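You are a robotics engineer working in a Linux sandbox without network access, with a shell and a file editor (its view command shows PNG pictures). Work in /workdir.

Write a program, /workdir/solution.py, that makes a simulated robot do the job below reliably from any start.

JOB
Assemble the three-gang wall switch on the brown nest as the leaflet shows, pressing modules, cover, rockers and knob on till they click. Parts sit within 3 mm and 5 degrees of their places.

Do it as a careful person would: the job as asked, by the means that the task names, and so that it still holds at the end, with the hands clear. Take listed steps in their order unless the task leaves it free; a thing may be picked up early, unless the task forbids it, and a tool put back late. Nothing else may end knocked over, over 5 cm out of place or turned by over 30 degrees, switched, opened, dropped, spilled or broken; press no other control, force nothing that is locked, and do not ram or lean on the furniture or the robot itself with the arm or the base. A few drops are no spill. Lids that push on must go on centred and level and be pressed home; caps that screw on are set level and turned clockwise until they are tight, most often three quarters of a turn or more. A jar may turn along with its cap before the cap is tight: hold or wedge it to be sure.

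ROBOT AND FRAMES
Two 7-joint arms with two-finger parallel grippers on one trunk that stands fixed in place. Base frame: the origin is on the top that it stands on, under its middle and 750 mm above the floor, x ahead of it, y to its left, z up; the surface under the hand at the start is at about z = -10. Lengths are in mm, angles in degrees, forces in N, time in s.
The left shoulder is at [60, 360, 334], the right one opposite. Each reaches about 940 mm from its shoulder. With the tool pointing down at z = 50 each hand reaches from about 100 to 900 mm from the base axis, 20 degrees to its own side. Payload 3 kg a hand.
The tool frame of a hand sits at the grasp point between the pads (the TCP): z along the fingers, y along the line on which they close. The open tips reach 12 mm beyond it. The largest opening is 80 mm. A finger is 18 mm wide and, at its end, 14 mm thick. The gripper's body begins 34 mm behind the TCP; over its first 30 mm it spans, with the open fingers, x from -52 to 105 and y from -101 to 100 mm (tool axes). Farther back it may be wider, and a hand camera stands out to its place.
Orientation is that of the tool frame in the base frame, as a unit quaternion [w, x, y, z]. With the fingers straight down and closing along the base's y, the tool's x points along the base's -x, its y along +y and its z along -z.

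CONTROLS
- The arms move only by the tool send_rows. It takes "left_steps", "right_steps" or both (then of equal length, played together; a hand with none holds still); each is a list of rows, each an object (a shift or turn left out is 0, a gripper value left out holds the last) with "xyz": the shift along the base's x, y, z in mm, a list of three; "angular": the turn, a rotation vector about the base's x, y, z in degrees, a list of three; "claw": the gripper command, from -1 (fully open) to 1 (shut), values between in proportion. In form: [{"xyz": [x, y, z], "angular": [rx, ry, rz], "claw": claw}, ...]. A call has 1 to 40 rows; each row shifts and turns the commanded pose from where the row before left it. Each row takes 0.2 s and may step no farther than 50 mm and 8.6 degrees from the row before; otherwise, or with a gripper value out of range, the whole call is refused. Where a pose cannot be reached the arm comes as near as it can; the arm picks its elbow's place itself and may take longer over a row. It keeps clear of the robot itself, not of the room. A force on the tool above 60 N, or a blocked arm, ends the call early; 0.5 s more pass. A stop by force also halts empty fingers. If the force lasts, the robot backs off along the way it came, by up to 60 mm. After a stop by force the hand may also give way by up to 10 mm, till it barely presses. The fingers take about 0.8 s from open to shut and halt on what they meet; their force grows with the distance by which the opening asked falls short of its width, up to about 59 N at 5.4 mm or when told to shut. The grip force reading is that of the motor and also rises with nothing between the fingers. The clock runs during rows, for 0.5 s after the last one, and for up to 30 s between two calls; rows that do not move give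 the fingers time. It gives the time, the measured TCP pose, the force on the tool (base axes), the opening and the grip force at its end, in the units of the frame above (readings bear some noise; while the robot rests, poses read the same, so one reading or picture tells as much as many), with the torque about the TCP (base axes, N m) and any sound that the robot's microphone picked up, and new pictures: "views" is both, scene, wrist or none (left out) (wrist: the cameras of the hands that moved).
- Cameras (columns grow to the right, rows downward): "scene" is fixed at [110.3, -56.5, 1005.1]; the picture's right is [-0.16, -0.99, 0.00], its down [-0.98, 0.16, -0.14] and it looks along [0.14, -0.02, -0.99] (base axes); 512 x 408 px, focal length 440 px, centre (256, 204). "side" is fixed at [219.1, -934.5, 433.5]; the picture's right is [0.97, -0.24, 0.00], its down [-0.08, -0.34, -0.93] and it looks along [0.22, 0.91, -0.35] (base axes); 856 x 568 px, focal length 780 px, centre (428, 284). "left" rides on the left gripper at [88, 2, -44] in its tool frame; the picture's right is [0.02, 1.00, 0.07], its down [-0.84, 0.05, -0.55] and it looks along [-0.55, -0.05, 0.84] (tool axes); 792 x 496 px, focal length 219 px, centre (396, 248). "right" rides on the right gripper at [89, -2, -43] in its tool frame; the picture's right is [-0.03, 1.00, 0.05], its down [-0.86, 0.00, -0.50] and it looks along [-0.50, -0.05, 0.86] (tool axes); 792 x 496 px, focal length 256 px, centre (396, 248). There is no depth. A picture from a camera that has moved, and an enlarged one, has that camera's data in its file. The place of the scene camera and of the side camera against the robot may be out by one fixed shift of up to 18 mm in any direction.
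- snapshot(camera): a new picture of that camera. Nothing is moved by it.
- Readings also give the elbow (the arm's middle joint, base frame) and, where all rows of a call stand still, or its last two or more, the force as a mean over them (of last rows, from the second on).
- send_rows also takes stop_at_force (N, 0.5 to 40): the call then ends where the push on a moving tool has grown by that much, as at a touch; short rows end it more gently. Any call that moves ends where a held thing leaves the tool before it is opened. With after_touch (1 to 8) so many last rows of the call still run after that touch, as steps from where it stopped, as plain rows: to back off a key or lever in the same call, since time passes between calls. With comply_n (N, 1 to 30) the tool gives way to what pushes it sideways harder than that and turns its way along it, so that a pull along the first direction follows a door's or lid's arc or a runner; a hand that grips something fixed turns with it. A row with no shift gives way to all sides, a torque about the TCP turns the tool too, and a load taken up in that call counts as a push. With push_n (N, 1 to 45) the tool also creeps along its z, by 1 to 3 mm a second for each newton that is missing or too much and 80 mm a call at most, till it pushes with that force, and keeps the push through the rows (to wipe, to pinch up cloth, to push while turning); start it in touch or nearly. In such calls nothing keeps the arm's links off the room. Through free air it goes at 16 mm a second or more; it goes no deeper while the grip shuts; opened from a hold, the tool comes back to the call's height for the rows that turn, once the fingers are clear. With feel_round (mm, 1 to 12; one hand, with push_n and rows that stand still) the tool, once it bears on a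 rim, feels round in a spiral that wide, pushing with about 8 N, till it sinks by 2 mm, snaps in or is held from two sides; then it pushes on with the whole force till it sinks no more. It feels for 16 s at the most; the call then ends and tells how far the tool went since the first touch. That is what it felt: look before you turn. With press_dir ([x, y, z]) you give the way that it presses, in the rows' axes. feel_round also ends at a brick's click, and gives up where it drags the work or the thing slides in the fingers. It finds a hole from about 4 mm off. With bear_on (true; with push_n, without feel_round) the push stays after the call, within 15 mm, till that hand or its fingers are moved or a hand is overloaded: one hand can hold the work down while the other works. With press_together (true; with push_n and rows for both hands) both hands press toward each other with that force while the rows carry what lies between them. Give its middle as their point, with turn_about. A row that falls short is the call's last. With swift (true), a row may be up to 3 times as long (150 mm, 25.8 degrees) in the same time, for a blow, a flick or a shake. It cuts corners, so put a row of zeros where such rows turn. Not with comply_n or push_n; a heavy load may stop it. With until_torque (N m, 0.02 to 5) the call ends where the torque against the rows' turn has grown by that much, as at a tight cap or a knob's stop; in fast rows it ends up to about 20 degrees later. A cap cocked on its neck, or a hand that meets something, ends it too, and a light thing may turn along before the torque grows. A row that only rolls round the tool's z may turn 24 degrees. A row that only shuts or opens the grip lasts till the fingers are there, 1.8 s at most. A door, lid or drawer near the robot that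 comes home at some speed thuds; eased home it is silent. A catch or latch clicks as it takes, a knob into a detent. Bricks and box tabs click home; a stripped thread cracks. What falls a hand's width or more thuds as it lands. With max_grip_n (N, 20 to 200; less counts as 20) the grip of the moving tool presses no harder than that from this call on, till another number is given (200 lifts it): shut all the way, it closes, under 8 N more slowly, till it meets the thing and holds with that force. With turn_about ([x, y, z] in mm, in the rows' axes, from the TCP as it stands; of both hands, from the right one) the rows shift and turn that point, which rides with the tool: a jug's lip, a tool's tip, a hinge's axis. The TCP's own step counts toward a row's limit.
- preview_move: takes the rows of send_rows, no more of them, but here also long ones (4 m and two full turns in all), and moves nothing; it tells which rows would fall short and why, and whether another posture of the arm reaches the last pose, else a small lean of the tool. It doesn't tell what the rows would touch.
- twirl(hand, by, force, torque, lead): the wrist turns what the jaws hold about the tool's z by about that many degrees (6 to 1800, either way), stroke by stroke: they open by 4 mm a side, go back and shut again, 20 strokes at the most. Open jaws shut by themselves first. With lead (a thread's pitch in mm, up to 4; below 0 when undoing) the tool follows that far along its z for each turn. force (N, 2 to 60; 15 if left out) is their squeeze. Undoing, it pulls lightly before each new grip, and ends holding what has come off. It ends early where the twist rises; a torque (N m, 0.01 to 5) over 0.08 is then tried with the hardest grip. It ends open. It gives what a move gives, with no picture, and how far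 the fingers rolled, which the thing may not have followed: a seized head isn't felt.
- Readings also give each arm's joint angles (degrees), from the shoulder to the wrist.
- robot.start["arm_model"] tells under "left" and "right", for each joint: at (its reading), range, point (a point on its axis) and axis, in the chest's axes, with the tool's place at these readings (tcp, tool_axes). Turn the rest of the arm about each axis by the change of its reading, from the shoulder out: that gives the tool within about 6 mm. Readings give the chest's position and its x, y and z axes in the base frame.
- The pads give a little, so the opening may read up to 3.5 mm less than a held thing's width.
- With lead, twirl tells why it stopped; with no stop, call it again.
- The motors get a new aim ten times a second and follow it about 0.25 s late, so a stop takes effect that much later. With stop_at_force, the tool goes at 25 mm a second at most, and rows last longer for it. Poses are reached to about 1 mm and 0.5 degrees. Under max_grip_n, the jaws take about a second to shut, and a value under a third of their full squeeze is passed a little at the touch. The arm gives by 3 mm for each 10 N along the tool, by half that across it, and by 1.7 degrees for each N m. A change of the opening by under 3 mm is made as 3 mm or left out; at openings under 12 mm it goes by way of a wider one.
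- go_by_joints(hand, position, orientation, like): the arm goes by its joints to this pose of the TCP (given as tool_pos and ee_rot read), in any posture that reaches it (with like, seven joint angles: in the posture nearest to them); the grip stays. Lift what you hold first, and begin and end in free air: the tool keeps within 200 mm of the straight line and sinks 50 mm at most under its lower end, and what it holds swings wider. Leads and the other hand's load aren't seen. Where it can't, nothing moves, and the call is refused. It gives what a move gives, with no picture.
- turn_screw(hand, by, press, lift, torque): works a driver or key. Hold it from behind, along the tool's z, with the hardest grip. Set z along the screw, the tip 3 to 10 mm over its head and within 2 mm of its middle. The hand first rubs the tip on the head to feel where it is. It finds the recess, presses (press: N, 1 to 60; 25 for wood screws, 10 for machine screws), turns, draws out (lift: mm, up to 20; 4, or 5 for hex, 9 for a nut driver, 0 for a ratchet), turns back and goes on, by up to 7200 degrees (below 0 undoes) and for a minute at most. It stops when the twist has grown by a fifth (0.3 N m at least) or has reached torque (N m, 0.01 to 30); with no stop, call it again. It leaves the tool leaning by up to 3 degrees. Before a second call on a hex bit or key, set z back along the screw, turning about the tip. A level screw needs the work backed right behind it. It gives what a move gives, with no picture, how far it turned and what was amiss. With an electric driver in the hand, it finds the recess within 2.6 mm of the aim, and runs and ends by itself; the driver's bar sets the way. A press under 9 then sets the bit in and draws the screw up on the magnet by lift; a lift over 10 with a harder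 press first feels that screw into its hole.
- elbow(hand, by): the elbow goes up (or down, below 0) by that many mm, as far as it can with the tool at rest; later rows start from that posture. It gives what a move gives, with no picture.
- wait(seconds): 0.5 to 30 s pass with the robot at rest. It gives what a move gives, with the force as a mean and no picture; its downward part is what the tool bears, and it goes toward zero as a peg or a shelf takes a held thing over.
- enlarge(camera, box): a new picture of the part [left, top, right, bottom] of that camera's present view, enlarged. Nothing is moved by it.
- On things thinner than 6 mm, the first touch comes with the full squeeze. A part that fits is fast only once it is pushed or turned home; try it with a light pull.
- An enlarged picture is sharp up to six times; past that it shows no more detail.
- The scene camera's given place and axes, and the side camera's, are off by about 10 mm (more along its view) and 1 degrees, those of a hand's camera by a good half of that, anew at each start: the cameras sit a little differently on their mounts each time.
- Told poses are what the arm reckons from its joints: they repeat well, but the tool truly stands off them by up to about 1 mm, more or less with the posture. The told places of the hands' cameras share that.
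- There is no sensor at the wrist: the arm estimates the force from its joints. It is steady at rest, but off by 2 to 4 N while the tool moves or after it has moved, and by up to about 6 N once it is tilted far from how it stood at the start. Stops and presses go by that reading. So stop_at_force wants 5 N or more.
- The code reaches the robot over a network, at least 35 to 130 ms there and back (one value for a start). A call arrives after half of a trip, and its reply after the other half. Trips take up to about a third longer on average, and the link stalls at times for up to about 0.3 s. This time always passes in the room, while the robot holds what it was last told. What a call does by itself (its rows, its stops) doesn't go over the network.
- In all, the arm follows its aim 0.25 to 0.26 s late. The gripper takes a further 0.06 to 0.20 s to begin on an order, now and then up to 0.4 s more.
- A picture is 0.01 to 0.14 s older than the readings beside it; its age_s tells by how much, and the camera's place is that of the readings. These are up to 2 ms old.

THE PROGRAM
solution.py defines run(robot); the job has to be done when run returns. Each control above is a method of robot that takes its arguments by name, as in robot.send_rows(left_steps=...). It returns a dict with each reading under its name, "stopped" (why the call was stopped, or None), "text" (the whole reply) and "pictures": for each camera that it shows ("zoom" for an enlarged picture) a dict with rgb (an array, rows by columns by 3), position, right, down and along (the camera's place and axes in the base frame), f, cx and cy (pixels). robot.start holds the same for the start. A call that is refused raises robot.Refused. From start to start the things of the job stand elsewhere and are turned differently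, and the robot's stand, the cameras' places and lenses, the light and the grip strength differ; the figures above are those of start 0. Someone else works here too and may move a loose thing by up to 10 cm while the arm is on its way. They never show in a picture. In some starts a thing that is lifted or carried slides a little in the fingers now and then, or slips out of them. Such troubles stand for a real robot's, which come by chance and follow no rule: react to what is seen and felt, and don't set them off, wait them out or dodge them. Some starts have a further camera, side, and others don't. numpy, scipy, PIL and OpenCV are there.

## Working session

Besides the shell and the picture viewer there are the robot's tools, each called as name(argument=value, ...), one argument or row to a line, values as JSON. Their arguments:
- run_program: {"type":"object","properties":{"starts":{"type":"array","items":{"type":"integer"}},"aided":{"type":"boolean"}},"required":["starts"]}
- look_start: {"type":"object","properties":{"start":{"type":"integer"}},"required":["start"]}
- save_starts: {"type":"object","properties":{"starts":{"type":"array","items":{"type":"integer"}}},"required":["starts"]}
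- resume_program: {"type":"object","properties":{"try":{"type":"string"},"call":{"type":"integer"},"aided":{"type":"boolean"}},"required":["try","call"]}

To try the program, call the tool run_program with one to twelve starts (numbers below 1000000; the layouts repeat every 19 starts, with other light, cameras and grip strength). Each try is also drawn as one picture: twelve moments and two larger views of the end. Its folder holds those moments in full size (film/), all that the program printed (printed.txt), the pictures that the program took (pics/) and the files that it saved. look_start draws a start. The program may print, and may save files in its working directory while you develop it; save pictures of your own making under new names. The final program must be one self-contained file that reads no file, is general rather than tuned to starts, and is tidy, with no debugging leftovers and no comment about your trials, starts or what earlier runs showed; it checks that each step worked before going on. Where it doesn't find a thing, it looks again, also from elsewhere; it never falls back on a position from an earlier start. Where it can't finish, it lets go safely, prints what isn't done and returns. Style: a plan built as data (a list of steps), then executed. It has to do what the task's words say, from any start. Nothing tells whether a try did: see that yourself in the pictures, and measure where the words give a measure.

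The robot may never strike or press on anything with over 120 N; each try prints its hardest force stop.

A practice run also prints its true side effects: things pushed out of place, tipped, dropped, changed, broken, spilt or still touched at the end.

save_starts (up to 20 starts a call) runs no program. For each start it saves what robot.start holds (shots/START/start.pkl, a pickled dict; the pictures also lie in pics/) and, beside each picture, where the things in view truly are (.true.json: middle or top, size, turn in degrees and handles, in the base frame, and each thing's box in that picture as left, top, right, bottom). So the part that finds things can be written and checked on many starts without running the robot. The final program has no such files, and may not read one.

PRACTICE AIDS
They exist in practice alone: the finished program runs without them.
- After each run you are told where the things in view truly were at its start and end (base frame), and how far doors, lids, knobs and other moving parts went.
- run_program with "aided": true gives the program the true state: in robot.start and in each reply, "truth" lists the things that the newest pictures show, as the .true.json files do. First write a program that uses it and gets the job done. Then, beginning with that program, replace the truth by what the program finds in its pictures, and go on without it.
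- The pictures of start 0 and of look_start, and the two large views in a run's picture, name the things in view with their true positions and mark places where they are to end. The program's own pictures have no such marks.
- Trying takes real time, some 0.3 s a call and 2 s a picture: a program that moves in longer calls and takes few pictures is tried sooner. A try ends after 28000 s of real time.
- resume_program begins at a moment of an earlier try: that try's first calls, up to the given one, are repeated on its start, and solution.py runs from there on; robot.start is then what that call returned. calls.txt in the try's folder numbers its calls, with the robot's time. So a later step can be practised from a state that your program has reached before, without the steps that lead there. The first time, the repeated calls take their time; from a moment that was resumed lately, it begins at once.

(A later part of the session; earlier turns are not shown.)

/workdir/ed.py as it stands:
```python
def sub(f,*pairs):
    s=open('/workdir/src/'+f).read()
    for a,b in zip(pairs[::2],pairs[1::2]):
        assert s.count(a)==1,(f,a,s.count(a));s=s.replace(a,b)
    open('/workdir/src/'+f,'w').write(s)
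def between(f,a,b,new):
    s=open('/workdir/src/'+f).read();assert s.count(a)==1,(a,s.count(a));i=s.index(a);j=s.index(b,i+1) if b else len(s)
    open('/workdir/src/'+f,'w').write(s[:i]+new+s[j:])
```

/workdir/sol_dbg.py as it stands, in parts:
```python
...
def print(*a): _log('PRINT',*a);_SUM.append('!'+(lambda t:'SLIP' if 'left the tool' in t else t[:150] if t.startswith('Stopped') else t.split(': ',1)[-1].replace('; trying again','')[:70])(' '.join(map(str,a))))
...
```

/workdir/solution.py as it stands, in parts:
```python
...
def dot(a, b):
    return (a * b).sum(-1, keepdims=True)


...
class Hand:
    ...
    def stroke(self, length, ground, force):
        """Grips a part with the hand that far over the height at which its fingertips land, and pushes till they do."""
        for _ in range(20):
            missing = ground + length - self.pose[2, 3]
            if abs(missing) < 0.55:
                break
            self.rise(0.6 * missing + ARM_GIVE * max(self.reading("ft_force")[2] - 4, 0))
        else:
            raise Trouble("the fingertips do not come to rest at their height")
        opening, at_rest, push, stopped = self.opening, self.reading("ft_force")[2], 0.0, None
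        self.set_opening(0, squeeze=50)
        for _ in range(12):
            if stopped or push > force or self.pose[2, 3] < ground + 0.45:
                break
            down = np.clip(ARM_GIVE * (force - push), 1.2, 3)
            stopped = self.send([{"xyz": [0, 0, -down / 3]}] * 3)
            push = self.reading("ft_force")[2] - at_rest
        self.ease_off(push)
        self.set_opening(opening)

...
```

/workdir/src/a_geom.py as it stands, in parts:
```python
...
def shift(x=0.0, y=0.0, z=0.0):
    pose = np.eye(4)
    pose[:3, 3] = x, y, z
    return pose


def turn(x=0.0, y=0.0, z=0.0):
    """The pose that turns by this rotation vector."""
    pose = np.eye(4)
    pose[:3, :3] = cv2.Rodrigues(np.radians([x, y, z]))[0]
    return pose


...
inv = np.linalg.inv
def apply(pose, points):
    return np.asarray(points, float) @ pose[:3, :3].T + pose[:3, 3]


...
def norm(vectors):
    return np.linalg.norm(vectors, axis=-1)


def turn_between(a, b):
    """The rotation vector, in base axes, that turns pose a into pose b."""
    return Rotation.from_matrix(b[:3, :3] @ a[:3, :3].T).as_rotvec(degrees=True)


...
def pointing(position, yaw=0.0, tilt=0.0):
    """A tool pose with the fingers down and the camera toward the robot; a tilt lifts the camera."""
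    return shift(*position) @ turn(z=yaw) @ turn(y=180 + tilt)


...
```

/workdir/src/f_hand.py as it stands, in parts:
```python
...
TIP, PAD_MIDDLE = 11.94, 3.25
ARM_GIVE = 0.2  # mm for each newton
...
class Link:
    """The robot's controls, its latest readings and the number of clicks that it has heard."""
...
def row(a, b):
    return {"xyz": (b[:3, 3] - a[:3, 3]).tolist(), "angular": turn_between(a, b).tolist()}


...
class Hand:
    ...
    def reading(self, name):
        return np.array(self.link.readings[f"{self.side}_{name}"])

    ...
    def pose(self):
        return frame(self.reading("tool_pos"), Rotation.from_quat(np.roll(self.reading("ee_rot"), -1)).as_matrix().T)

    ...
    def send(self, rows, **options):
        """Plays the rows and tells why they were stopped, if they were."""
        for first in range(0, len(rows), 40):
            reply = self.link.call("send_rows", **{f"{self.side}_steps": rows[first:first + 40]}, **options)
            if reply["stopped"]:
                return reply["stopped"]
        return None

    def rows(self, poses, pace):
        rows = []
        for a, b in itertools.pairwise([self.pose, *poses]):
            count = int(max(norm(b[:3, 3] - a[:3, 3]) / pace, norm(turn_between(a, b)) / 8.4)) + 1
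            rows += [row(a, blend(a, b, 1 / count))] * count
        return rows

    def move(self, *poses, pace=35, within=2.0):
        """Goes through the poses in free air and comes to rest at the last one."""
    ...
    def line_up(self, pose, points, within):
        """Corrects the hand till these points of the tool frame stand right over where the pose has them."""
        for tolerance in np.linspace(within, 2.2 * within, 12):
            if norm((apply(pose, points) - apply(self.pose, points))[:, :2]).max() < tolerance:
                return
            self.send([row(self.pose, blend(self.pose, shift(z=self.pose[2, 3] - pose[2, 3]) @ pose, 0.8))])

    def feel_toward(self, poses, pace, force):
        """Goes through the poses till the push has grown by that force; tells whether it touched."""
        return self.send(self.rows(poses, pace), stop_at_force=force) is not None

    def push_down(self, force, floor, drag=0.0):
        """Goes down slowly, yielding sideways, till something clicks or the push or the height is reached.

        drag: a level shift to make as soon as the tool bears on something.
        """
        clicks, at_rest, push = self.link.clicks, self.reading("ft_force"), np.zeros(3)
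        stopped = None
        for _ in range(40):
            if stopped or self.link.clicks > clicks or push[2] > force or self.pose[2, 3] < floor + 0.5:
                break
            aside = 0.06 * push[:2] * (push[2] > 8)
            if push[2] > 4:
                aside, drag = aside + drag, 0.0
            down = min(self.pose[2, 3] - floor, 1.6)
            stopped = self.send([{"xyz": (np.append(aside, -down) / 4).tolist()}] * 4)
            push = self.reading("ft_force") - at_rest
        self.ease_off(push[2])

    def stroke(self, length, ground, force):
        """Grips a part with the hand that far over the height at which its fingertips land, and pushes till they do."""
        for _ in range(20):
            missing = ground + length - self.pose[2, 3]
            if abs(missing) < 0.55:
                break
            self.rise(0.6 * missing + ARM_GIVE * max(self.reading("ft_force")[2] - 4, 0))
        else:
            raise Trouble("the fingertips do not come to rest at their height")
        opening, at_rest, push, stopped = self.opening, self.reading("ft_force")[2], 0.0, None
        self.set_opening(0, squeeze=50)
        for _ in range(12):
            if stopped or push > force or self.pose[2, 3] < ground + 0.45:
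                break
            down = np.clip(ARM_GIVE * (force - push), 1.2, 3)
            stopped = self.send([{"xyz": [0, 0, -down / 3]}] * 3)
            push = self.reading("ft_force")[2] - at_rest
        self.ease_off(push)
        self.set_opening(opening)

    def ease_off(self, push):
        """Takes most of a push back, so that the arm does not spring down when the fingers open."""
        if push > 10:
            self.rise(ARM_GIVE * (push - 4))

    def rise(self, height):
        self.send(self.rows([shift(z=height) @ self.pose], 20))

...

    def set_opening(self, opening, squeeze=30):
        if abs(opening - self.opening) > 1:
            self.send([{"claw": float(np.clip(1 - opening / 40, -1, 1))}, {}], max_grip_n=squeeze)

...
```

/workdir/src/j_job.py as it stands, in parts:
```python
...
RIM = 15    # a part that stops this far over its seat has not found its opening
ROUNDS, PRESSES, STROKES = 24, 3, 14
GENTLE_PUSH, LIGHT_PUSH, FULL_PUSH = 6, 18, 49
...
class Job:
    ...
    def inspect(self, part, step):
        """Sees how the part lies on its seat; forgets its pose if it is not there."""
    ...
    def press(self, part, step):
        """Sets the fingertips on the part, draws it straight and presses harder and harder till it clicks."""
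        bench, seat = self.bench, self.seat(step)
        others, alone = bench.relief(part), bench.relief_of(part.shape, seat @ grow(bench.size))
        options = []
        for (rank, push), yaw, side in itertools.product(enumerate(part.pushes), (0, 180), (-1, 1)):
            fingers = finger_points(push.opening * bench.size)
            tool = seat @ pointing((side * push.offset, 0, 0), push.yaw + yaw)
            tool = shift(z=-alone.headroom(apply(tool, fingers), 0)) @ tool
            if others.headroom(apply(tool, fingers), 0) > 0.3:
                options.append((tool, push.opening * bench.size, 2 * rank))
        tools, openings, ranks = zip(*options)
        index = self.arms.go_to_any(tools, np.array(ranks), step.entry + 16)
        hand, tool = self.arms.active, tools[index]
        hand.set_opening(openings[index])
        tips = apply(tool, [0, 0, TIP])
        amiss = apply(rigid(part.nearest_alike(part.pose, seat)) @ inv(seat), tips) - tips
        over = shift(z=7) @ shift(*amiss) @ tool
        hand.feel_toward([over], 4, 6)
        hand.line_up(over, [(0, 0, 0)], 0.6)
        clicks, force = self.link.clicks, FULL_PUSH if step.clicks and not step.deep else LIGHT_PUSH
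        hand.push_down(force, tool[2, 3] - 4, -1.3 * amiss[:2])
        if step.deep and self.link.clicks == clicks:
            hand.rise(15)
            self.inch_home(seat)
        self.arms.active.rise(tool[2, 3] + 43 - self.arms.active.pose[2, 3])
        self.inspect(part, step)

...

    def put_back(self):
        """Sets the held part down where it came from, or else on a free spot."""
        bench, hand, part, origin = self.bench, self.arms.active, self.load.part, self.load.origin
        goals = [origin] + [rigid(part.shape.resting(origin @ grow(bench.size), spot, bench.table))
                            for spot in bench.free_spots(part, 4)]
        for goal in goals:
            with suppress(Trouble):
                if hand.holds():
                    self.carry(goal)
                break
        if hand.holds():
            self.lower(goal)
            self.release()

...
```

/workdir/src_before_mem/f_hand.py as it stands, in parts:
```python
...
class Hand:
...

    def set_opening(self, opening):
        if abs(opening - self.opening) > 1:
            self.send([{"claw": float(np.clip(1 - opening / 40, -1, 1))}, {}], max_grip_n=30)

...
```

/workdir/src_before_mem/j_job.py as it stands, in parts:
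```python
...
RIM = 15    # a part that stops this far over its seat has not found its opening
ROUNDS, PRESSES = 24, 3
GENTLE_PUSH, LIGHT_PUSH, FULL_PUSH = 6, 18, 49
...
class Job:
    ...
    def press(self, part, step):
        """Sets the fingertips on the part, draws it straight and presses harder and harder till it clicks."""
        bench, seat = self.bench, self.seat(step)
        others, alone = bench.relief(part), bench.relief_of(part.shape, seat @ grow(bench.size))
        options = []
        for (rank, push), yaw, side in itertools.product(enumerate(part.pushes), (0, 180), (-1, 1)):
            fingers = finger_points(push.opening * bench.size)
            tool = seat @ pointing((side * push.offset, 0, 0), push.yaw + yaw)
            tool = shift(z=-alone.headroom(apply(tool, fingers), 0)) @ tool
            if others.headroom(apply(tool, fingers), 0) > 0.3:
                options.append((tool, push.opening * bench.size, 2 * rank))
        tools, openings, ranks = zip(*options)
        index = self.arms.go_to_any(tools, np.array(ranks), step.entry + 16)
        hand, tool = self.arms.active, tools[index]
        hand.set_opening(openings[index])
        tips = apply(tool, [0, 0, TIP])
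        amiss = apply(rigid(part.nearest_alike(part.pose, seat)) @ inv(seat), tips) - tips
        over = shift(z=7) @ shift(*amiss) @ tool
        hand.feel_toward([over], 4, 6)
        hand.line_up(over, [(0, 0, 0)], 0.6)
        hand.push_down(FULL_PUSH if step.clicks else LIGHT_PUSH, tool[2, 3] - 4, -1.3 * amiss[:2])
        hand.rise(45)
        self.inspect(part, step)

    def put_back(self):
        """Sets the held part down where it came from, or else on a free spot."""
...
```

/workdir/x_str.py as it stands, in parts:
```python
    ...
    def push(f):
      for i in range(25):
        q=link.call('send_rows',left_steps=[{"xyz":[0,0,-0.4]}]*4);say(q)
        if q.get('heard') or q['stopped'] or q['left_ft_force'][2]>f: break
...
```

```bash
cd /workdir && cat > t26.py <<'E'
import re,glob,hashlib,numpy as np,collections
seen=set();rows=[]
for f in sorted(glob.glob('runs/0*/debug.txt')):
    if f[5:8]>='084': continue
    txt=open(f).read();h=hashlib.md5(txt.encode()).hexdigest()
    if h in seen: continue
    seen.add(h);seq=[];pend=None
    for l in txt.splitlines():
        m=re.search(r'send (\w) (\d+).* t(\d+) (\[.*?\]) F (\[.*?\]) w (\S+)(.*)',l)
        if m:
            if m[2]=='4':
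                seq.append((eval(m[4])[2],eval(m[5])[2],float(m[6])))
                if 'snap' in m[7]: pend=(seq,m[7].split('STOP')[1] if 'STOP' in m[7] else '',m[1]);seq=[]
            else: seq=[]
        if 'DONE' in l and pend:
            name=l.split('DONE')[1].strip()
            if len(pend[0])>1: rows.append((f[5:-10],name[:6],np.array(pend[0]),pend[1],pend[2]))
            pend=None
for d,n,s,st,hand in rows:
    if st: print(d,n,hand,'w%.0f F%.0f fall %.1f'%(s[0,2],s[-2,1],s[-2,0]-s[-1,0]),st[:110])
by=collections.defaultdict(list)
for d,n,s,st,hand in rows:
    if s[-2,1]>22: by[n,int(round(s[0,2]/5)*5)].append('%.0f/%.1f%s'%(s[-2,1],s[-2,0]-s[-1,0],'!' if st else ''))
for k,v in sorted(by.items()): print(k,*sorted(v))
E
python3 t26.py; grep -n "Push(" src/b_shapes.py
```

```text
030_start3 light  r w10 F36 fall 3.4  stopped in row 4 (right hand): the force on the tool passed its limit at 60 N (the readings are from after th
036_start13 dimmer r w15 F30 fall 4.1  stopped in row 4 (right hand): the force on the tool passed its limit at 60 N (the readings are from after th
049_start21 dimmer r w14 F33 fall 4.2  stopped in row 4 (right hand): the force on the tool passed its limit at 80 N (the readings are from after th
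063_start63 light  r w9 F18 fall 3.4  stopped in row 4 (right hand): the force on the tool passed its limit at 60 N (the readings are from after th
064_start65 heater l w10 F37 fall 3.9  stopped in row 4 (left hand): the force on the tool passed its limit at 60 N (the readings are from after the
070_start95010 light  l w10 F31 fall 3.9  stopped in row 3 (left hand): the force on the tool passed its limit at 64 N (the readings are from after the
070_start95010 heater r w9 F31 fall 3.5  stopped in row 4 (right hand): the force on the tool passed its limit at 60 N (the readings are from after th
083_start21 dimmer r w45 F41 fall 3.7  stopped in row 4 (right hand): the force on the tool passed its limit at 86 N (the readings are from after th
083_start21 light  r w37 F37 fall 3.6  stopped in row 4 (right hand): the force on the tool passed its limit at 64 N (the readings are from after th
('cover ', 50) 22/1.2 27/1.0 27/1.1 29/0.7 30/1.1 32/1.2 33/0.6 33/0.6 33/0.8 34/0.8 34/0.9 37/1.1
('cover ', 55) 24/1.0 24/1.1 26/1.3 33/0.7 33/0.9 36/0.9 38/0.9 38/1.1 41/0.9
('cover ', 70) 35/1.0 35/1.0 36/0.9 39/0.9
('dimmer', 10) 33/4.0
('dimmer', 15) 22/2.7 23/3.6 23/3.7 24/2.2 24/4.2 24/4.4 27/4.5 28/1.4 28/3.7 28/4.0 28/4.6 29/4.0 30/3.7 30/4.0 30/4.1! 31/4.0 31/4.1 32/2.3 33/4.2! 37/3.9
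('dimmer', 45) 24/3.2 24/3.8 28/3.8 35/4.0 41/3.7!
('heater', 0) 34/3.7
('heater', 10) 22/3.8 23/3.1 24/2.8 24/3.3 24/3.6 24/4.3 25/3.7 28/3.5 29/3.9 30/4.1 31/3.5! 31/4.0 31/4.1 31/4.3 32/3.7 32/4.2 33/3.2 34/2.7 34/4.1 37/3.9! 38/3.8 39/4.1
('heater', 35) 30/4.0 32/4.5
('heater', 40) 34/4.3
('knob', 0) 28/1.1 30/0.8 30/0.8 31/0.9 31/1.0 31/1.3 34/1.2 35/1.2 36/0.6 37/0.9 38/0.9 38/1.0 39/0.6 39/0.8 39/1.0 40/1.0 40/1.0 43/0.7
('light ', 10) 22/3.0 22/4.0 23/3.9 24/3.1 24/3.6 26/1.9 26/4.3 27/3.8 27/4.4 28/4.2 31/3.9! 32/3.4 32/4.3 34/4.2 35/4.0 36/3.4! 37/3.8 39/3.8
('light ', 35) 30/4.2 32/4.0 37/3.6!
('red ro', 0) 28/0.8 35/1.3
('red ro', 10) 37/1.1 38/0.9 39/1.0 44/1.0
('red ro', 15) 24/1.0 24/1.0 24/1.2 25/1.3 27/0.9 28/0.8 30/0.9 35/0.9 38/1.1 38/1.1 41/1.1 42/1.0 42/1.1
('white ', 10) 35/1.0 36/0.8 37/1.0 41/1.2 43/1.1
('white ', 15) 22/1.1 23/1.1 24/0.9 24/1.2 24/1.2 25/0.6 25/1.0 26/0.8 26/0.9 29/1.2 31/0.7 33/1.0 35/0.8 35/0.9 37/0.8 38/0.9 38/1.0 39/1.1 39/1.2 40/1.1 41/0.8 43/1.0
185:                     (Push(0, 14), Push(90, 0)), drop=6, leans=(28, 40))
187:    on_switch = (Push(0, 10), Push(90, 0), Push(90, 0, 4.5))
199:              (Push(0, 54), Push(90, 72)), drop=11, leans=(68, 74)),
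201:              (Push(0, 52, 14),), drop=0.5, folds=1, levels=(0, STAND_TOP), leeway=(4, 4, 3, 0, 0, 10, 0)),
203:               (Push(0, 15), Push(90, 11))),
208:              (Push(0, 0), Push(90, 0)), drop=3, folds=12, leans=(28, 40)),
```

```bash
cd /workdir && python3 - <<'E'
from ed import *
between('f_hand.py','    def stroke(self','    def rise(self','''    def lever(self, pivot, angle):
        """Rolls the hand slowly about the pivot's x axis till something clicks, by that angle at the most."""
        clicks, count = self.link.clicks, int(abs(angle) / 1.5) + 1
        for _ in range(count):
            step = row(self.pose, pivot @ turn(x=angle / count / 3) @ inv(pivot) @ self.pose)
            if self.link.clicks > clicks or self.send([step] * 3):
                break

''')
sub('f_hand.py','''        self.ease_off(push[2])
''','''        return push[2]
''','''        drag: a level shift to make as soon as the tool bears on something.
''','''        drag is a level shift to make as soon as the tool bears on something. Returns the push.
''')
E
grep -n "def pointing" -A6 src/a_geom.py; sed -n 422,438p runs/076_start361007/calls.txt | tr '\n' ';'
cat > z_snap.py <<'E'


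def run(robot):
    side=min(('left','right'),key=lambda s:robot.start[s+'_tool_pos'][2])
    robot.start['pictures']=robot.snapshot(camera=side)['pictures']
    link=Link(robot);h=Hand(link,side);out=[]
    T={t['name']:t for t in robot.snapshot(camera=side)['truth']}
    D=T['dimmer module'];size=D['size'][1]/47.8
    h.push_down(max(18-h.reading('ft_force')[2],0),h.pose[2,3]-10);base=h.pose.copy();h.rise(35)
    M=min((t for n,t in T.items() if 'switch module' in n),key=lambda t:norm(np.array(t['centre'])-base[:3,3]))
    print(side,M['name'],M['centre'],D['centre'],base[:3,3].round(1),link.clicks)
    u=np.array(D['centre'][:2])-base[:2,3];a=np.degrees(np.arctan2(u[1],u[0]));opts=[]
    for s in (-36,36):
        S=np.append(base[:2,3]+30*size*np.array([np.cos(np.radians(a+s)),np.sin(np.radians(a+s))]),D['foot_top_z'][1]-10.5*size)
        pivot=pointing(S,a+s-90);w=30*size-14.36
        for f in (0,180): opts.append((pivot@turn(x=13)@shift(0,-w/2-14.36,-TIP)@turn(z=f),pivot))
    tool,pivot=min(opts,key=lambda o:norm(turn_between(o[0],base)))
    h.move(shift(z=25)@tool);h.set_opening(w);h.feel_toward([shift(z=4)@tool],4,6);h.line_up(tool,[(0,0,0)],.5)
    call=link.call
    def c(*a,**k):
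        r=call(*a,**k);A=apply(h.pose@inv(tool)@pivot@turn(x=13),[[0,-30*size,0],[0,0,0]])[:,2]-pivot[2,3]
        out.append('%.1f,%.1f/%.0f t%.2f'%(*A,r[side+'_ft_force'][2],np.dot(r[side+'_torque'],pivot[:3,0]))+(r.get('heard') or '')+('STOP' if r['stopped'] else ''))
        return r
    link.call=c
    h.push_down(44,tool[2,3]-5);print(*out,sep=' | ');out.clear()
    h.lever(pivot,-16);print(*out,sep=' | ');h.rise(60)
E
cat src/*.py z_snap.py > solution.py; python3 -m py_compile solution.py
```

```text
90:def pointing(position, yaw=0.0, tilt=0.0):
91-    """A tool pose with the fingers down and the camera toward the robot; a tilt lifts the camera."""
92-    return shift(*position) @ turn(z=yaw) @ turn(y=180 + tilt)
93-
94-
95-def lattice(*axes):
96-    return np.stack(np.meshgrid(*axes, indexing="ij"), -1)
422 551.8 s send_rows;423 553.2 s send_rows;424 554.6 s send_rows;425 556.0 s send_rows;426 557.4 s send_rows;427 558.8 s send_rows;428 560.2 s send_rows;429 561.6 s send_rows;430 563.0 s send_rows;431 564.5 s send_rows;432 565.9 s send_rows;433 567.3 s send_rows;434 568.7 s send_rows;435 570.1 s send_rows;436 571.5 s send_rows;437 572.8 s send_rows;438 572.9 s enlarge;
```

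resume_program(
  try="runs/076_start361007",
  call=427,
  aided=true,
)

```text
start 361007: the program ran to its end; ended at 593 s after 25 calls; force stops 1, the hardest at 74 N; side effects: none; picture: runs/105_start361007/film.png
truly, at the start (base frame, mm): grid frame middle [284.0, 61.0, 13.0], turned -96.0 degrees; light switch module middle [420.0, -28.0, 9.0], turned 10.0 degrees; dimmer module middle [332.0, -298.0, 9.0], turned -157.0 degrees; heater switch module middle [220.0, -386.0, 9.0], turned -112.0 degrees; cover frame middle [416.0, 76.0, 4.0], turned -65.0 degrees; white rocker middle [239.0, -259.0, 3.0], turned -86.0 degrees; red rocker middle [296.0, -445.0, 3.0], turned 115.0 degrees; dimmer knob middle [151.0, -204.0, 5.0], turned 14.0 degrees; switch leaflet middle [615.0, -136.0, 140.0], turned -94.0 degrees; boxed wall switch middle [564.0, -558.0, 91.0], turned -145.0 degrees; boxed wall switch middle [565.0, -559.0, 54.0], turned -148.0 degrees; boxed wall switch middle [566.0, -561.0, 17.0], turned -151.0 degrees
truly, at the end (base frame, mm): grid frame middle [327.0, -114.0, 34.0], turned -96.0 degrees; light switch module middle [329.0, -92.0, 38.0], turned 84.0 degrees; dimmer module middle [327.0, -114.0, 37.0], turned 84.0 degrees; heater switch module middle [324.0, -136.0, 32.0], turned -96.0 degrees; cover frame middle [416.0, 76.0, 4.0], turned -65.0 degrees; white rocker middle [239.0, -259.0, 3.0], turned -86.0 degrees; red rocker middle [296.0, -445.0, 3.0], turned 115.0 degrees; dimmer knob middle [151.0, -204.0, 5.0], turned 14.0 degrees; switch leaflet middle [615.0, -136.0, 140.0], turned -94.0 degrees
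right light switch module [328.0, -92.0, 38.0] [326.0, -114.0, 37.0] [328.6 -92.6  61.7] 0
9.7,3.2/-2 t0.00 | 8.3,1.8/2 t-0.16 | 7.9,1.4/6 t-0.18 | 7.6,1.0/10 t-0.22 | 7.6,0.9/18 t-0.24 | 7.4,0.8/21 t-0.30 | 7.3,0.7/27 t-0.35 | 7.3,0.7/30 t-0.45 | 7.2,0.6/36 t-0.50 | 7.2,0.6/39 t-0.59 | 7.1,0.6/45 t-0.63
6.8,0.8/52 t-0.51 | 6.5,0.8/13 t-0.38STOP
```

```bash
cd /workdir && python3 - <<'E'
from ed import *
between('f_hand.py','    def lever(self','    def rise(self','')
sub('f_hand.py','''        return push[2]
''','''        if push[2] > 10:
            self.rise(ARM_GIVE * (push[2] - 4))
''','''        drag is a level shift to make as soon as the tool bears on something. Returns the push.
''','''        It then eases off, so that the arm does not spring down when the fingers open.
        drag: a level shift to make as soon as the tool bears on something.
''','def set_opening(self, opening, squeeze=30):','def set_opening(self, opening):','max_grip_n=squeeze','max_grip_n=30')
between('j_job.py','        clicks, force = self.link.clicks, FULL_PUSH','    def put_back(self','''        hand.push_down(FULL_PUSH if step.clicks else LIGHT_PUSH, tool[2, 3] - 4, -1.3 * amiss[:2])
        hand.rise(tool[2, 3] + 43 - hand.pose[2, 3])
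        self.inspect(part, step)

''')
sub('j_job.py','ROUNDS, PRESSES, STROKES = 24, 3, 14','ROUNDS, PRESSES = 24, 3')
E
cat src/*.py > solution.py; diff final_v2.py solution.py; cat src/h_plan.py | sed -n 128,298p
```

```text
214c214
< BAR_TOP, GRID_TOP, SLOT_PITCH, STAND_TOP, WINDOW = 33.4, 38.2, 22.9, 12.0, 48.85
---
> BAR_TOP, GRID_TOP, SLOT_PITCH, STAND_TOP, WINDOW, FLANGE = 33.4, 38.2, 22.9, 12.0, 48.85, 47.8
260c260
<             Convex(block(22.35, 47.8, 0, 1.7), colour)]
---
>             Convex(block(22.35, FLANGE, 0, 1.7), colour)]
270c270
<     return Shape(module_solids("blue") + [Convex(block(22.3, 47.8, 1.7, 9.3), "white"),
---
>     return Shape(module_solids("blue") + [Convex(block(22.3, FLANGE, 1.7, 9.3), "white"),
411c411
<                (Push(0, 41), Push(90, 11))),    # the pads' edges on its ends cushion the snap
---
>                (Push(0, 15), Push(90, 11))),
897a898
> ARM_GIVE = 0.2  # mm for each newton
937a939,945
> def fit_mount(sights, mount):
>     """The camera's pose on the tool, near the given one, that fits these pairs of a view and a finger's pose."""
>     value, quality = align([(view, FINGER, lambda by, pose=pose: inv(nudge(mount, by)) @ pose)
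>                             for view, pose in sights], (8, 8, 8, 1.2, 1.2, 1.2, 0), 10)
>     return nudge(mount, value), quality
> 
> 
1015a1024
>         It then eases off, so that the arm does not spring down when the fingers open.
1018a1028
>         stopped = None
1020,1021c1030,1031
<             if self.link.clicks > clicks or push[2] > force or self.pose[2, 3] < floor + 0.5:
<                 return
---
>             if stopped or self.link.clicks > clicks or push[2] > force or self.pose[2, 3] < floor + 0.5:
>                 break
1025,1026c1035,1036
<             if self.send([{"xyz": (np.append(aside, max(floor - self.pose[2, 3], -1.6)) / 4).tolist()}] * 4):
<                 return
---
>             down = min(self.pose[2, 3] - floor, 1.6)
>             stopped = self.send([{"xyz": (np.append(aside, -down) / 4).tolist()}] * 4)
1027a1038,1039
>         if push[2] > 10:
>             self.rise(ARM_GIVE * (push[2] - 4))
1109,1112c1121,1124
<                 sights += [(view, FINGER, lambda by, pose=pose: inv(nudge(self.told_mount, by)) @ pose)
<                            for pose in fingers]
<         correction, quality = align(sights, (14, 14, 14, 1.2, 1.2, 1.2, 0), 14)
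<         if quality < 0.45:
---
>                 sights += [(view, pose) for pose in fingers]
>         guesses = [shift(*offset) @ self.told_mount for offset in itertools.product((-10, 0, 10), repeat=3)]
>         mount, quality = max((fit_mount(sights, guess) for guess in guesses), key=lambda fit: fit[1])
>         if quality < 0.4:
1114c1126
<         self.mount = nudge(self.told_mount, correction)
---
>         self.mount = mount
1179a1192
>         self.map_ground()
1828a1842
>     deep: bool = False      # whether it slides a long way through the grid
1835c1849
<             *(Step(modules[slot + 1], slot, GRID_TOP, 18.2, slant=16) for slot in (0, 1, -1)),
---
>             *(Step(modules[slot + 1], slot, GRID_TOP, 18.2, slant=16, deep=True) for slot in (0, 1, -1)),
2059c2073
<         may_wedge = step.entry > RIM and self.load.width < 30   # a deep part pivots in a grip across its width
---
>         may_wedge = step.deep and self.load.width < 30  # it pivots in a grip across its width
2132c2146
<         hand.rise(45)
---
>         hand.rise(tool[2, 3] + 43 - hand.pose[2, 3])
2172a2187,2188
>         with suppress(Trouble):
>             job.let_go()

# ----------------------------------------------------------------------------------------------
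# Choosing grips and moves
# ----------------------------------------------------------------------------------------------

PLAY, LOOK_HEIGHT, AWKWARD = 3.0, 38, 6
TOPPLE = 50     # a part that is set down with more lean than this falls toward the hand


@dataclass(eq=False)
class Grip:
    hold: np.ndarray    # the tool's pose in the part's frame
    width: float
    bite: float         # how far the fingertips reach below the middle of the faces
    cost: float
    back: np.ndarray    # the shift of the tool to where it comes straight down


@dataclass(eq=False)
class Move:
    hand: Hand
    grip: Grip
    take: np.ndarray    # the tool's pose where it grips
    goal: np.ndarray    # the part's pose where it is put
    cost: float
    to_seat: bool = False


def grips(part, pose, relief):
    """The grips in which the fingers get around a part that lies at this pose."""
    found = []
    for pinch in part.pinches:
        point, axis = apply(pose, pinch.point), rigid(pose)[:3, :3] @ pinch.axis
        if abs(axis[2]) > 0.45:
            continue
        width = pinch.width * size_of(pose)
        fingers = np.vstack([finger_points(width), finger_points(width + 2 * PLAY)])
        down = axis[2] * axis - [0, 0, 1]
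        for across, tilt in itertools.product((axis, -axis), pinch.tilts):
            lean = turn(y=tilt) @ shift(z=-PAD_MIDDLE)
            tool = frame(point, [np.cross(across, down), across, down]) @ lean
            depth = apply(lean, fingers)[:, 2].max()
            bite = min(pinch.bite, depth, depth + relief.headroom(apply(tool, fingers), 2) - 0.9)
            tool = shift(z=depth - bite) @ tool
            own = apply(inv(tool) @ pose, part.shape.edge_samples[0][::2])
            beside = np.column_stack([own[:, 0], np.abs(own[:, 1]) - width / 2 - PLAY, own[:, 2]])
            if bite > 0.8 and all(solid.distance(points).min() > 0 for shape, points in
                                  ((FINGER, beside), (KNUCKLE, beside), (PALM, own)) for solid in shape.solids):
                cost = pinch.cost + abs(tilt) / 30 + 2 * (1 - bite / min(pinch.bite, depth))
                found.append(Grip(inv(rigid(pose)) @ tool, width, bite, cost, shift(z=-pinch.run_up)))
    return found


def release_gaps(tools, width, relief):
    """How far over these poses the fingers must stay to open freely."""
    fingers = np.vstack([finger_points(width + 2), finger_points(width + 2 * PLAY)])
    return np.maximum(0.7 - relief.headroom(apply_each(tools, fingers), 0), 0)


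def hover_height(part, goal, size, relief):
    """How far over its goal a part clears all that stands around that."""
    return max(-relief.headroom(apply(goal @ grow(size), part.shape.edge_samples[0]), 6), 0) + 13


def retreat(tool, table):
    """The poses by which the fingers duck out from under a part that has toppled onto them."""
    yaw = heading(tool[:3, 1]) - 90
    return np.array([shift(*tool[:2, 3], table) @ turn(z=yaw) @ pointing((back, 0, 24), 0, tilt)
                     for back, tilt in ((40, 45), (95, 15))])


def load_points(part, hold, size):
    return apply(inv(hold) @ grow(size), np.vstack([part.shape.points, part.shape.edge_samples[0][::6]]))


class Planner:
    """Finds moves for a part: straight to its seat, or else to where it can be gripped better."""

    def __init__(self, arms):
        self.arms, self.bench = arms, arms.bench
        self.tried = {part: [] for part in self.bench.things.values()}

    def moves(self, part, pose, options, goals, drop, relief):
        """The moves that take a part from a pose to one of the goals and let it fall no more than drop."""
        found, takes = [], rigid(pose) @ np.reshape([grip.hold for grip in options], (-1, 4, 4))
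        gates = takes @ np.reshape([grip.back for grip in options], (-1, 4, 4))
        for hand in self.arms.hands:
            efforts = np.maximum(self.arms.strain(hand, takes, relief), self.arms.strain(hand, gates, relief))
            for grip, take, effort in zip(options, takes, efforts):
                puts = goals @ grip.hold
                fair = (puts[:, 2, 0] > -0.38) & (np.abs(puts[:, 2, 1]) < 0.1) & (puts[:, 2, 2] < 0.1)
                if np.isinf(effort) or not fair.any():
                    continue
                puts = puts[fair]
                gaps = release_gaps(puts, grip.width, relief)
                puts[:, 2, 3] += gaps
                costs = effort + grip.cost + gaps / 5 + self.arms.strain(hand, puts, relief) + (1 + puts[:, 2, 2])
                costs += norm(puts[:, :3, 1] - take[:3, 1]) / 4 + 3 * np.maximum(-puts[:, 2, 0], 0)
                found += [Move(hand, grip, take, goal, cost)
                          for goal, gap, cost in zip(goals[fair], gaps, costs) if gap <= drop and np.isfinite(cost)]
        return found

    def settled(self, part, pose):
        """The pose that a part takes when it is let go on the table at this one."""
        ups = np.array([attitude[2, :3] for x, y in part.rests for attitude in part.alike(turn(x=x, y=y))])
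        up = pose[:3, :3] @ ups[np.argmax(ups @ pose[2, :3])]
        tip_over = turn(*Rotation.align_vectors([0, 0, 1], up)[0].as_rotvec(degrees=True))
        pose = rigid(pose) @ grow(self.bench.size)
        return part.shape.resting(tip_over @ pose, apply(pose, part.shape.middle), self.bench.table)

    def places_to_rest(self, part):
        """Poses on free spots of the table in which the part would stay, and be no less upright than now."""
        bench, attitudes = self.bench, {}
        leans = np.array([(8, 0), *((0, lean) for lean in (0, 8, 16, *part.leans))])
        for (x, y), lean in itertools.product(part.rests, (*leans, *-leans)):
            least = 0.9 if norm(lean) in part.leans else max(rigid(part.pose)[2, 2] - 0.3, -0.5)
            for rest in part.alike(turn(x=x, y=y))[::max(part.folds // 2, 1)]:
                if not lean.any() or rest[2, 2] > least:
                    attitudes[(*rest[2, :3].round(2), *lean)] = turn(*lean) @ rest @ grow(bench.size)
        places = np.reshape([rigid(part.shape.resting(turn(z=yaw) @ attitude, spot, bench.table))
                             for spot in bench.free_spots(part, 4) for yaw in range(0, 360, 45)
                             for attitude in attitudes.values()], (-1, 4, 4))
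        return places if part.folds > 1 else places[places[:, :3, 1] @ part.pose[:3, 1] > 0.5]

    def detours(self, part, options, seats, relief):
        """Moves that lay a part on the table as it has not lain before. Their costs include the way on from there."""
        by_goal, by_rest, grips_at_rest = {}, {}, {}
        for move in self.ranked(self.moves(part, part.pose, options, self.places_to_rest(part), 3, relief)):
            by_goal.setdefault(move.goal.tobytes(), []).append(move)
        for group in by_goal.values():
            rest = self.settled(part, group[0].goal)
            up, place = tuple(rest[2, :3].round(1)), tuple(rest.round(1).flat)
            if up not in grips_at_rest:
                grips_at_rest[up] = grips(part, rest, relief)
            if place not in by_rest:
                onward = self.moves(part, rest, grips_at_rest[up], seats, part.drop, relief)
                by_rest[place] = (min([move.cost for move in onward], default=12 + 8 * (1 - up[2]) ** 2)
                                  + (apply(rest, part.shape.middle)[2] - self.bench.table) / 5
                                  + 20 * any(apart(rigid(rest), earlier) < 35 for earlier in self.tried[part]))
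            lean = norm(turn_between(group[0].goal, rigid(rest)))
            for move in group:
                move.cost += by_rest[place] + min(lean, 30) / 8
                if lean > TOPPLE:
                    way_out = retreat(move.goal @ move.grip.hold, self.bench.table)
                    move.cost += self.arms.strain(move.hand, way_out, relief).max()
                if np.isfinite(move.cost):
                    yield move

    def ranked(self, moves):
        return sorted(moves, key=lambda move: move.cost + 0.8 * (move.hand is not self.arms.active))

    def next_move(self, part, seat, due):
        """Makes the way to the place over the part where the best move begins, and returns that move or None.

        A part that is not due yet is only laid aside.
        """
        arms, relief, seats = self.arms, self.bench.relief(part), np.array(part.alike(seat))
        self.tried[part] += part.alike(rigid(part.pose))
        options, refused = grips(part, part.pose, relief), []
        moves = [replace(move, to_seat=True)
                 for move in self.moves(part, part.pose, options, seats, part.drop, relief) if due]
        if all(move.cost > AWKWARD for move in moves):
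            moves += self.detours(part, options, seats, relief)
        for move in self.ranked(moves):
            if (move.hand, move.grip) not in refused:
                if arms.go(move.hand, move.take @ move.grip.back, LOOK_HEIGHT):
                    return move
                refused.append((move.hand, move.grip))
        return None
```

```bash
cd /workdir && cp solution.py final_v3.py && cat > z_snap.py <<'E'


def run(robot):
    robot.start['pictures']=robot.snapshot(camera='right')['pictures']
    link=Link(robot);h=Hand(link,'right');base=h.pose.copy();h.set_opening(52);out=[]
    h.rise(20);h.set_opening(14.3);h.line_up(base,[(0,0,0)],.6);h.push_down(18,base[2,3]-10)
    s=lambda:'%.2f/%.0f'%(h.pose[2,3]-base[2,3],h.reading('ft_force')[2])+'C'*link.clicks
    while h.reading('ft_force')[2]<24 and not link.clicks: h.send([{'xyz':[0,0,-.3]}]*4);out.append(s())
    print(*out);out.clear()
    for _ in range(2): link.call('wait',seconds=20);out.append(s())
    print('wait',*out)
    for name,key,v in (('x','xyz',[1.2,0,0]),('y','xyz',[0,1.2,0]),('yaw','angular',[0,0,2.5]),('rx','angular',[2.5,0,0]),('ry','angular',[0,2.5,0])):
        out.clear();v=np.array(v)
        for _ in range(2):
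            if link.clicks: break
            st=h.send([{key:(k*v).tolist()} for k in (1,0,-1,-1,0,1)]*3);out.append(s()+('STOP' if st else ''))
        print(name,*out)
    h.rise(60)
E
cat src/*.py z_snap.py > solution.py; python3 -m py_compile solution.py
```

```text
(no output)
```

resume_program(
  try="runs/083_start95010",
  call=241,
)

```text
start 95010: the program ran to its end; ended at 434 s after 39 calls; force stops 0; side effects: none; picture: runs/106_start95010/film.png
truly, at the start (base frame, mm): grid frame middle [261.0, 87.0, 8.0], turned -92.0 degrees; heater switch module middle [406.0, -258.0, 4.0], turned -28.0 degrees; dimmer module middle [288.0, -179.0, 4.0], turned 41.0 degrees; light switch module middle [241.0, -71.0, 4.0], turned 96.0 degrees; cover frame middle [168.0, 20.0, -1.0], turned -130.0 degrees; white rocker middle [366.0, -421.0, -2.0], turned 62.0 degrees; red rocker middle [290.0, -350.0, -2.0], turned -8.0 degrees; dimmer knob middle [121.0, -151.0, 0.0], turned -142.0 degrees; switch leaflet middle [568.0, -142.0, 132.0], turned -96.0 degrees; boxed wall switch middle [642.0, -512.0, 90.0], turned -148.0 degrees; boxed wall switch middle [643.0, -514.0, 51.0], turned -151.0 degrees; boxed wall switch middle [644.0, -515.0, 13.0], turned -154.0 degrees; switch bench bin middle [600.0, 278.0, 24.0], turned -89.0 degrees
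truly, at the end (base frame, mm): grid frame middle [314.0, -85.0, 29.0], turned -92.0 degrees; heater switch module middle [406.0, -258.0, 4.0], turned -28.0 degrees; dimmer module middle [314.0, -85.0, 32.0], turned 88.0 degrees; light switch module middle [241.0, -71.0, 4.0], turned 96.0 degrees; cover frame middle [168.0, 20.0, -1.0], turned -130.0 degrees; white rocker middle [366.0, -421.0, -2.0], turned 62.0 degrees; red rocker middle [290.0, -350.0, -2.0], turned -8.0 degrees; dimmer knob middle [121.0, -151.0, 0.0], turned -142.0 degrees; switch leaflet middle [568.0, -142.0, 132.0], turned -96.0 degrees
-3.00/13 -3.10/17 -3.10/20 -3.30/24 -3.50/26
wait -3.80/25 -3.90/24
x -4.00/26 -4.00/22
y -4.10/23 -4.10/23
yaw -4.40/23 -4.50/21
rx -8.20/11C
ry
```

```bash
cd /workdir && cat > z_snap.py <<'E'


def run(robot):
    side=min(('left','right'),key=lambda s:robot.start[s+'_tool_pos'][2])
    robot.start['pictures']=robot.snapshot(camera=side)['pictures']
    link=Link(robot);h=Hand(link,side);base=h.pose.copy();out=[]
    if h.opening>30:
        h.set_opening(52);h.rise(20);h.set_opening(14.3);h.line_up(base,[(0,0,0)],.6)
    h.push_down(max(9-h.reading('ft_force')[2],0),base[2,3]-10)
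    s=lambda:'%.1f/%.0f'%(h.pose[2,3]-base[2,3],h.reading('ft_force')[2])+'C'*link.clicks
    v=h.pose[:3,:3]@AXIS
    for _ in range(30):
        if link.clicks or h.reading('ft_force')[2]>31: break
        st=h.send([{'angular':(k*v).tolist(),'xyz':[0,0,-.7/18]} for k in (1,0,-1,-1,0,1)]*3);out.append(s()+('STOP' if st else ''))
    print(*out,h.reading('ft_force'),turn_between(base,h.pose).round(1))
    h.rise(60)
AXIS=[0,2.5,0]
E
cat src/*.py z_snap.py > solution.py; python3 -m py_compile solution.py
```

```text
(no output)
```

resume_program(
  try="runs/083_start95010",
  call=241,
)

```text
start 95010: the program ran to its end; ended at 475 s after 49 calls; force stops 0; side effects: none; picture: runs/107_start95010/film.png
truly, at the start (base frame, mm): grid frame middle [261.0, 87.0, 8.0], turned -92.0 degrees; heater switch module middle [406.0, -258.0, 4.0], turned -28.0 degrees; dimmer module middle [288.0, -179.0, 4.0], turned 41.0 degrees; light switch module middle [241.0, -71.0, 4.0], turned 96.0 degrees; cover frame middle [168.0, 20.0, -1.0], turned -130.0 degrees; white rocker middle [366.0, -421.0, -2.0], turned 62.0 degrees; red rocker middle [290.0, -350.0, -2.0], turned -8.0 degrees; dimmer knob middle [121.0, -151.0, 0.0], turned -142.0 degrees; switch leaflet middle [568.0, -142.0, 132.0], turned -96.0 degrees; boxed wall switch middle [642.0, -512.0, 90.0], turned -148.0 degrees; boxed wall switch middle [643.0, -514.0, 51.0], turned -151.0 degrees; boxed wall switch middle [644.0, -515.0, 13.0], turned -154.0 degrees; switch bench bin middle [600.0, 278.0, 24.0], turned -89.0 degrees
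truly, at the end (base frame, mm): grid frame middle [314.0, -86.0, 29.0], turned -92.0 degrees; heater switch module middle [406.0, -258.0, 4.0], turned -28.0 degrees; dimmer module middle [312.0, -86.0, 45.0], turned 88.0 degrees; light switch module middle [241.0, -71.0, 4.0], turned 96.0 degrees; cover frame middle [168.0, 20.0, -1.0], turned -130.0 degrees; white rocker middle [366.0, -421.0, -2.0], turned 62.0 degrees; red rocker middle [290.0, -350.0, -2.0], turned -8.0 degrees; dimmer knob middle [121.0, -151.0, 0.0], turned -142.0 degrees; switch leaflet middle [568.0, -142.0, 132.0], turned -96.0 degrees
3.5/7 3.6/7 3.8/6 4.0/6 3.8/6 3.9/5 3.9/5 4.2/6 4.0/7 4.1/6 4.0/7 4.0/7 4.1/6 4.0/6 4.1/6 4.0/7 4.0/7 3.9/6 3.9/4 4.0/6 3.9/7 3.9/7 3.8/7 3.8/6 3.7/6 3.9/6 4.0/7 3.8/6 3.8/6 3.8/6 [ 0.5 -0.4  6.4] [ 0.2 -0.2  0.2]
```

```bash
cd /workdir && python3 - <<'E'
s=open('z_snap.py').read()
s=s.replace("max(9-h","max(15-h").replace("[{'angular':(k*v).tolist(),'xyz':[0,0,-.7/18]} for k in","[{'xyz':[0,0,-.4]}]*2+[{'angular':(k*v).tolist()} for k in").replace("range(30)","range(20)")
open('z_snap.py','w').write(s)
E
cat src/*.py z_snap.py > solution.py; python3 -m py_compile solution.py
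```

```text
(no output)
```

resume_program(
  try="runs/083_start95010",
  call=241,
)

```text
start 95010: the program ran to its end; ended at 401 s after 34 calls; force stops 0; side effects: none; picture: runs/108_start95010/film.png
truly, at the start (base frame, mm): grid frame middle [261.0, 87.0, 8.0], turned -92.0 degrees; heater switch module middle [406.0, -258.0, 4.0], turned -28.0 degrees; dimmer module middle [288.0, -179.0, 4.0], turned 41.0 degrees; light switch module middle [241.0, -71.0, 4.0], turned 96.0 degrees; cover frame middle [168.0, 20.0, -1.0], turned -130.0 degrees; white rocker middle [366.0, -421.0, -2.0], turned 62.0 degrees; red rocker middle [290.0, -350.0, -2.0], turned -8.0 degrees; dimmer knob middle [121.0, -151.0, 0.0], turned -142.0 degrees; switch leaflet middle [568.0, -142.0, 132.0], turned -96.0 degrees; boxed wall switch middle [642.0, -512.0, 90.0], turned -148.0 degrees; boxed wall switch middle [643.0, -514.0, 51.0], turned -151.0 degrees; boxed wall switch middle [644.0, -515.0, 13.0], turned -154.0 degrees; switch bench bin middle [600.0, 278.0, 24.0], turned -89.0 degrees
truly, at the end (base frame, mm): grid frame middle [314.0, -85.0, 29.0], turned -93.0 degrees; heater switch module middle [406.0, -258.0, 4.0], turned -28.0 degrees; dimmer module middle [314.0, -85.0, 32.0], turned 88.0 degrees; light switch module middle [241.0, -71.0, 4.0], turned 96.0 degrees; cover frame middle [168.0, 20.0, -1.0], turned -130.0 degrees; white rocker middle [366.0, -421.0, -2.0], turned 62.0 degrees; red rocker middle [290.0, -350.0, -2.0], turned -8.0 degrees; dimmer knob middle [121.0, -151.0, 0.0], turned -142.0 degrees; switch leaflet middle [568.0, -142.0, 132.0], turned -96.0 degrees
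-3.0/10 -3.1/10 -3.3/13 -3.6/16 -3.6/18 -3.9/18 -4.0/19 -4.1/20 -4.2/22 -8.1/15C [-1.  -1.3 14.6] [0.2 0.2 0.1]
```

resume_program(
  try="runs/083_start21",
  call=231,
)

```text
start 21: the program ran to its end; ended at 340 s after 30 calls; force stops 0; side effects: none; picture: runs/109_start21/film.png
truly, at the start (base frame, mm): grid frame middle [235.0, 166.0, 7.0], turned -95.0 degrees; light switch module middle [464.0, -96.0, 4.0], turned -48.0 degrees; dimmer module middle [440.0, -320.0, 4.0], turned 154.0 degrees; heater switch module middle [383.0, -50.0, 4.0], turned 165.0 degrees; cover frame middle [375.0, 156.0, -2.0], turned 9.0 degrees; white rocker middle [220.0, -210.0, -3.0], turned 159.0 degrees; red rocker middle [160.0, -57.0, -3.0], turned 92.0 degrees; dimmer knob middle [204.0, -92.0, 0.0], turned 69.0 degrees; boxed wall switch middle [650.0, -406.0, 88.0], turned -41.0 degrees; boxed wall switch middle [651.0, -405.0, 50.0], turned -44.0 degrees; boxed wall switch middle [652.0, -403.0, 12.0], turned -47.0 degrees; switch leaflet middle [601.0, 22.0, 117.0], turned -87.0 degrees; switch bench bin middle [533.0, 394.0, 23.0], turned -43.0 degrees; strip bench bin middle [874.0, -354.0, 23.0], turned 71.0 degrees
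truly, at the end (base frame, mm): grid frame middle [304.0, 5.0, 28.0], turned -88.0 degrees; light switch module middle [464.0, -96.0, 4.0], turned -48.0 degrees; dimmer module middle [305.0, 5.0, 32.0], turned 92.0 degrees; heater switch module middle [383.0, -50.0, 4.0], turned 165.0 degrees; cover frame middle [375.0, 156.0, -2.0], turned 9.0 degrees; white rocker middle [220.0, -210.0, -3.0], turned 159.0 degrees; red rocker middle [160.0, -57.0, -3.0], turned 92.0 degrees; dimmer knob middle [204.0, -92.0, 0.0], turned 69.0 degrees; switch leaflet middle [601.0, 22.0, 117.0], turned -87.0 degrees
1.4/14 1.1/14 0.9/17 0.7/17 0.6/16 0.4/22 -3.4/11C [-1.   1.3 11.1] [ 0.2 -0.3 -0. ]
```

resume_program(
  try="runs/076_start361007",
  call=427,
)

```text
start 361007: the program ran to its end; ended at 595 s after 13 calls; force stops 0; side effects: none; picture: runs/110_start361007/film.png
truly, at the start (base frame, mm): grid frame middle [284.0, 61.0, 13.0], turned -96.0 degrees; light switch module middle [420.0, -28.0, 9.0], turned 10.0 degrees; dimmer module middle [332.0, -298.0, 9.0], turned -157.0 degrees; heater switch module middle [220.0, -386.0, 9.0], turned -112.0 degrees; cover frame middle [416.0, 76.0, 4.0], turned -65.0 degrees; white rocker middle [239.0, -259.0, 3.0], turned -86.0 degrees; red rocker middle [296.0, -445.0, 3.0], turned 115.0 degrees; dimmer knob middle [151.0, -204.0, 5.0], turned 14.0 degrees; switch leaflet middle [615.0, -136.0, 140.0], turned -94.0 degrees; boxed wall switch middle [564.0, -558.0, 91.0], turned -145.0 degrees; boxed wall switch middle [565.0, -559.0, 54.0], turned -148.0 degrees; boxed wall switch middle [566.0, -561.0, 17.0], turned -151.0 degrees
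truly, at the end (base frame, mm): grid frame middle [326.0, -114.0, 34.0], turned -96.0 degrees; light switch module middle [328.0, -93.0, 32.0], turned 84.0 degrees; dimmer module middle [326.0, -114.0, 37.0], turned 84.0 degrees; heater switch module middle [323.0, -136.0, 32.0], turned -96.0 degrees; cover frame middle [416.0, 76.0, 4.0], turned -65.0 degrees; white rocker middle [239.0, -259.0, 3.0], turned -86.0 degrees; red rocker middle [296.0, -445.0, 3.0], turned 115.0 degrees; dimmer knob middle [151.0, -204.0, 5.0], turned 14.0 degrees; switch leaflet middle [615.0, -136.0, 140.0], turned -94.0 degrees
-2.0/12 -2.3/16 -2.3/13 -2.6/18 -2.8/19 -6.6/8C [-2.3  1.2  7.8] [ 0.2 -0.3 -0.1]
```

```bash
cd /workdir && python3 - <<'E'
from ed import *
between('f_hand.py', '    def push_down(self', '    def rise(self', '''    def push_down(self, force, floor, drag=0.0, rocks=False):
        """Goes down slowly, yielding sideways, till something clicks or the push or the height is reached.

        It then eases off, so that the arm does not spring down when the fingers open.
        drag: a level shift to make as soon as the tool bears on something.
        rocks: whether to rock a stiff part, which then gives way to a lighter push and lands more softly.
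        """
        clicks, at_rest, push, stopped = self.link.clicks, self.reading("ft_force"), np.zeros(3), None
        rocking = [{"angular": (ROCK * way * self.pose[:3, 1]).tolist()} for way in (1, 0, -1, -1, 0, 1)] * 4
        for _ in range(50):
            if stopped or self.link.clicks > clicks or push[2] > force or self.pose[2, 3] < floor + 0.5:
                break
            aside, stiff = 0.06 * push[:2] * (push[2] > 8), rocks and push[2] > 13
            if push[2] > 4:
                aside, drag = aside + drag, 0.0
            down = min(self.pose[2, 3] - floor, 0.8 if stiff else 1.6)
            stopped = self.send([{"xyz": (np.append(aside, -down) / 4).tolist()}] * 4 + (rocking if stiff else []))
            push = self.reading("ft_force") - at_rest
        if push[2] > 10:
            self.rise(ARM_GIVE * (push[2] - 4))

''')
sub('f_hand.py','ARM_GIVE = 0.2  # mm for each newton\n','ARM_GIVE = 0.2  # mm for each newton\nROCK = 2.5      # degrees to each side\n')
sub('j_job.py','-1.3 * amiss[:2])','-1.3 * amiss[:2], rocks=step.deep)')
E
rm -f debug.txt; sh mk.sh; python3 -m py_compile solution.py; cat src/*.py | awk 'length>120'; cat src/*.py > final_v3.py; python3 -c "print([(s,s%19) for s in (551002,570010,589007,608008,627003,646013)])"
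```

```text
[(551002, 2), (570010, 10), (589007, 7), (608008, 8), (627003, 3), (646013, 13)]
```

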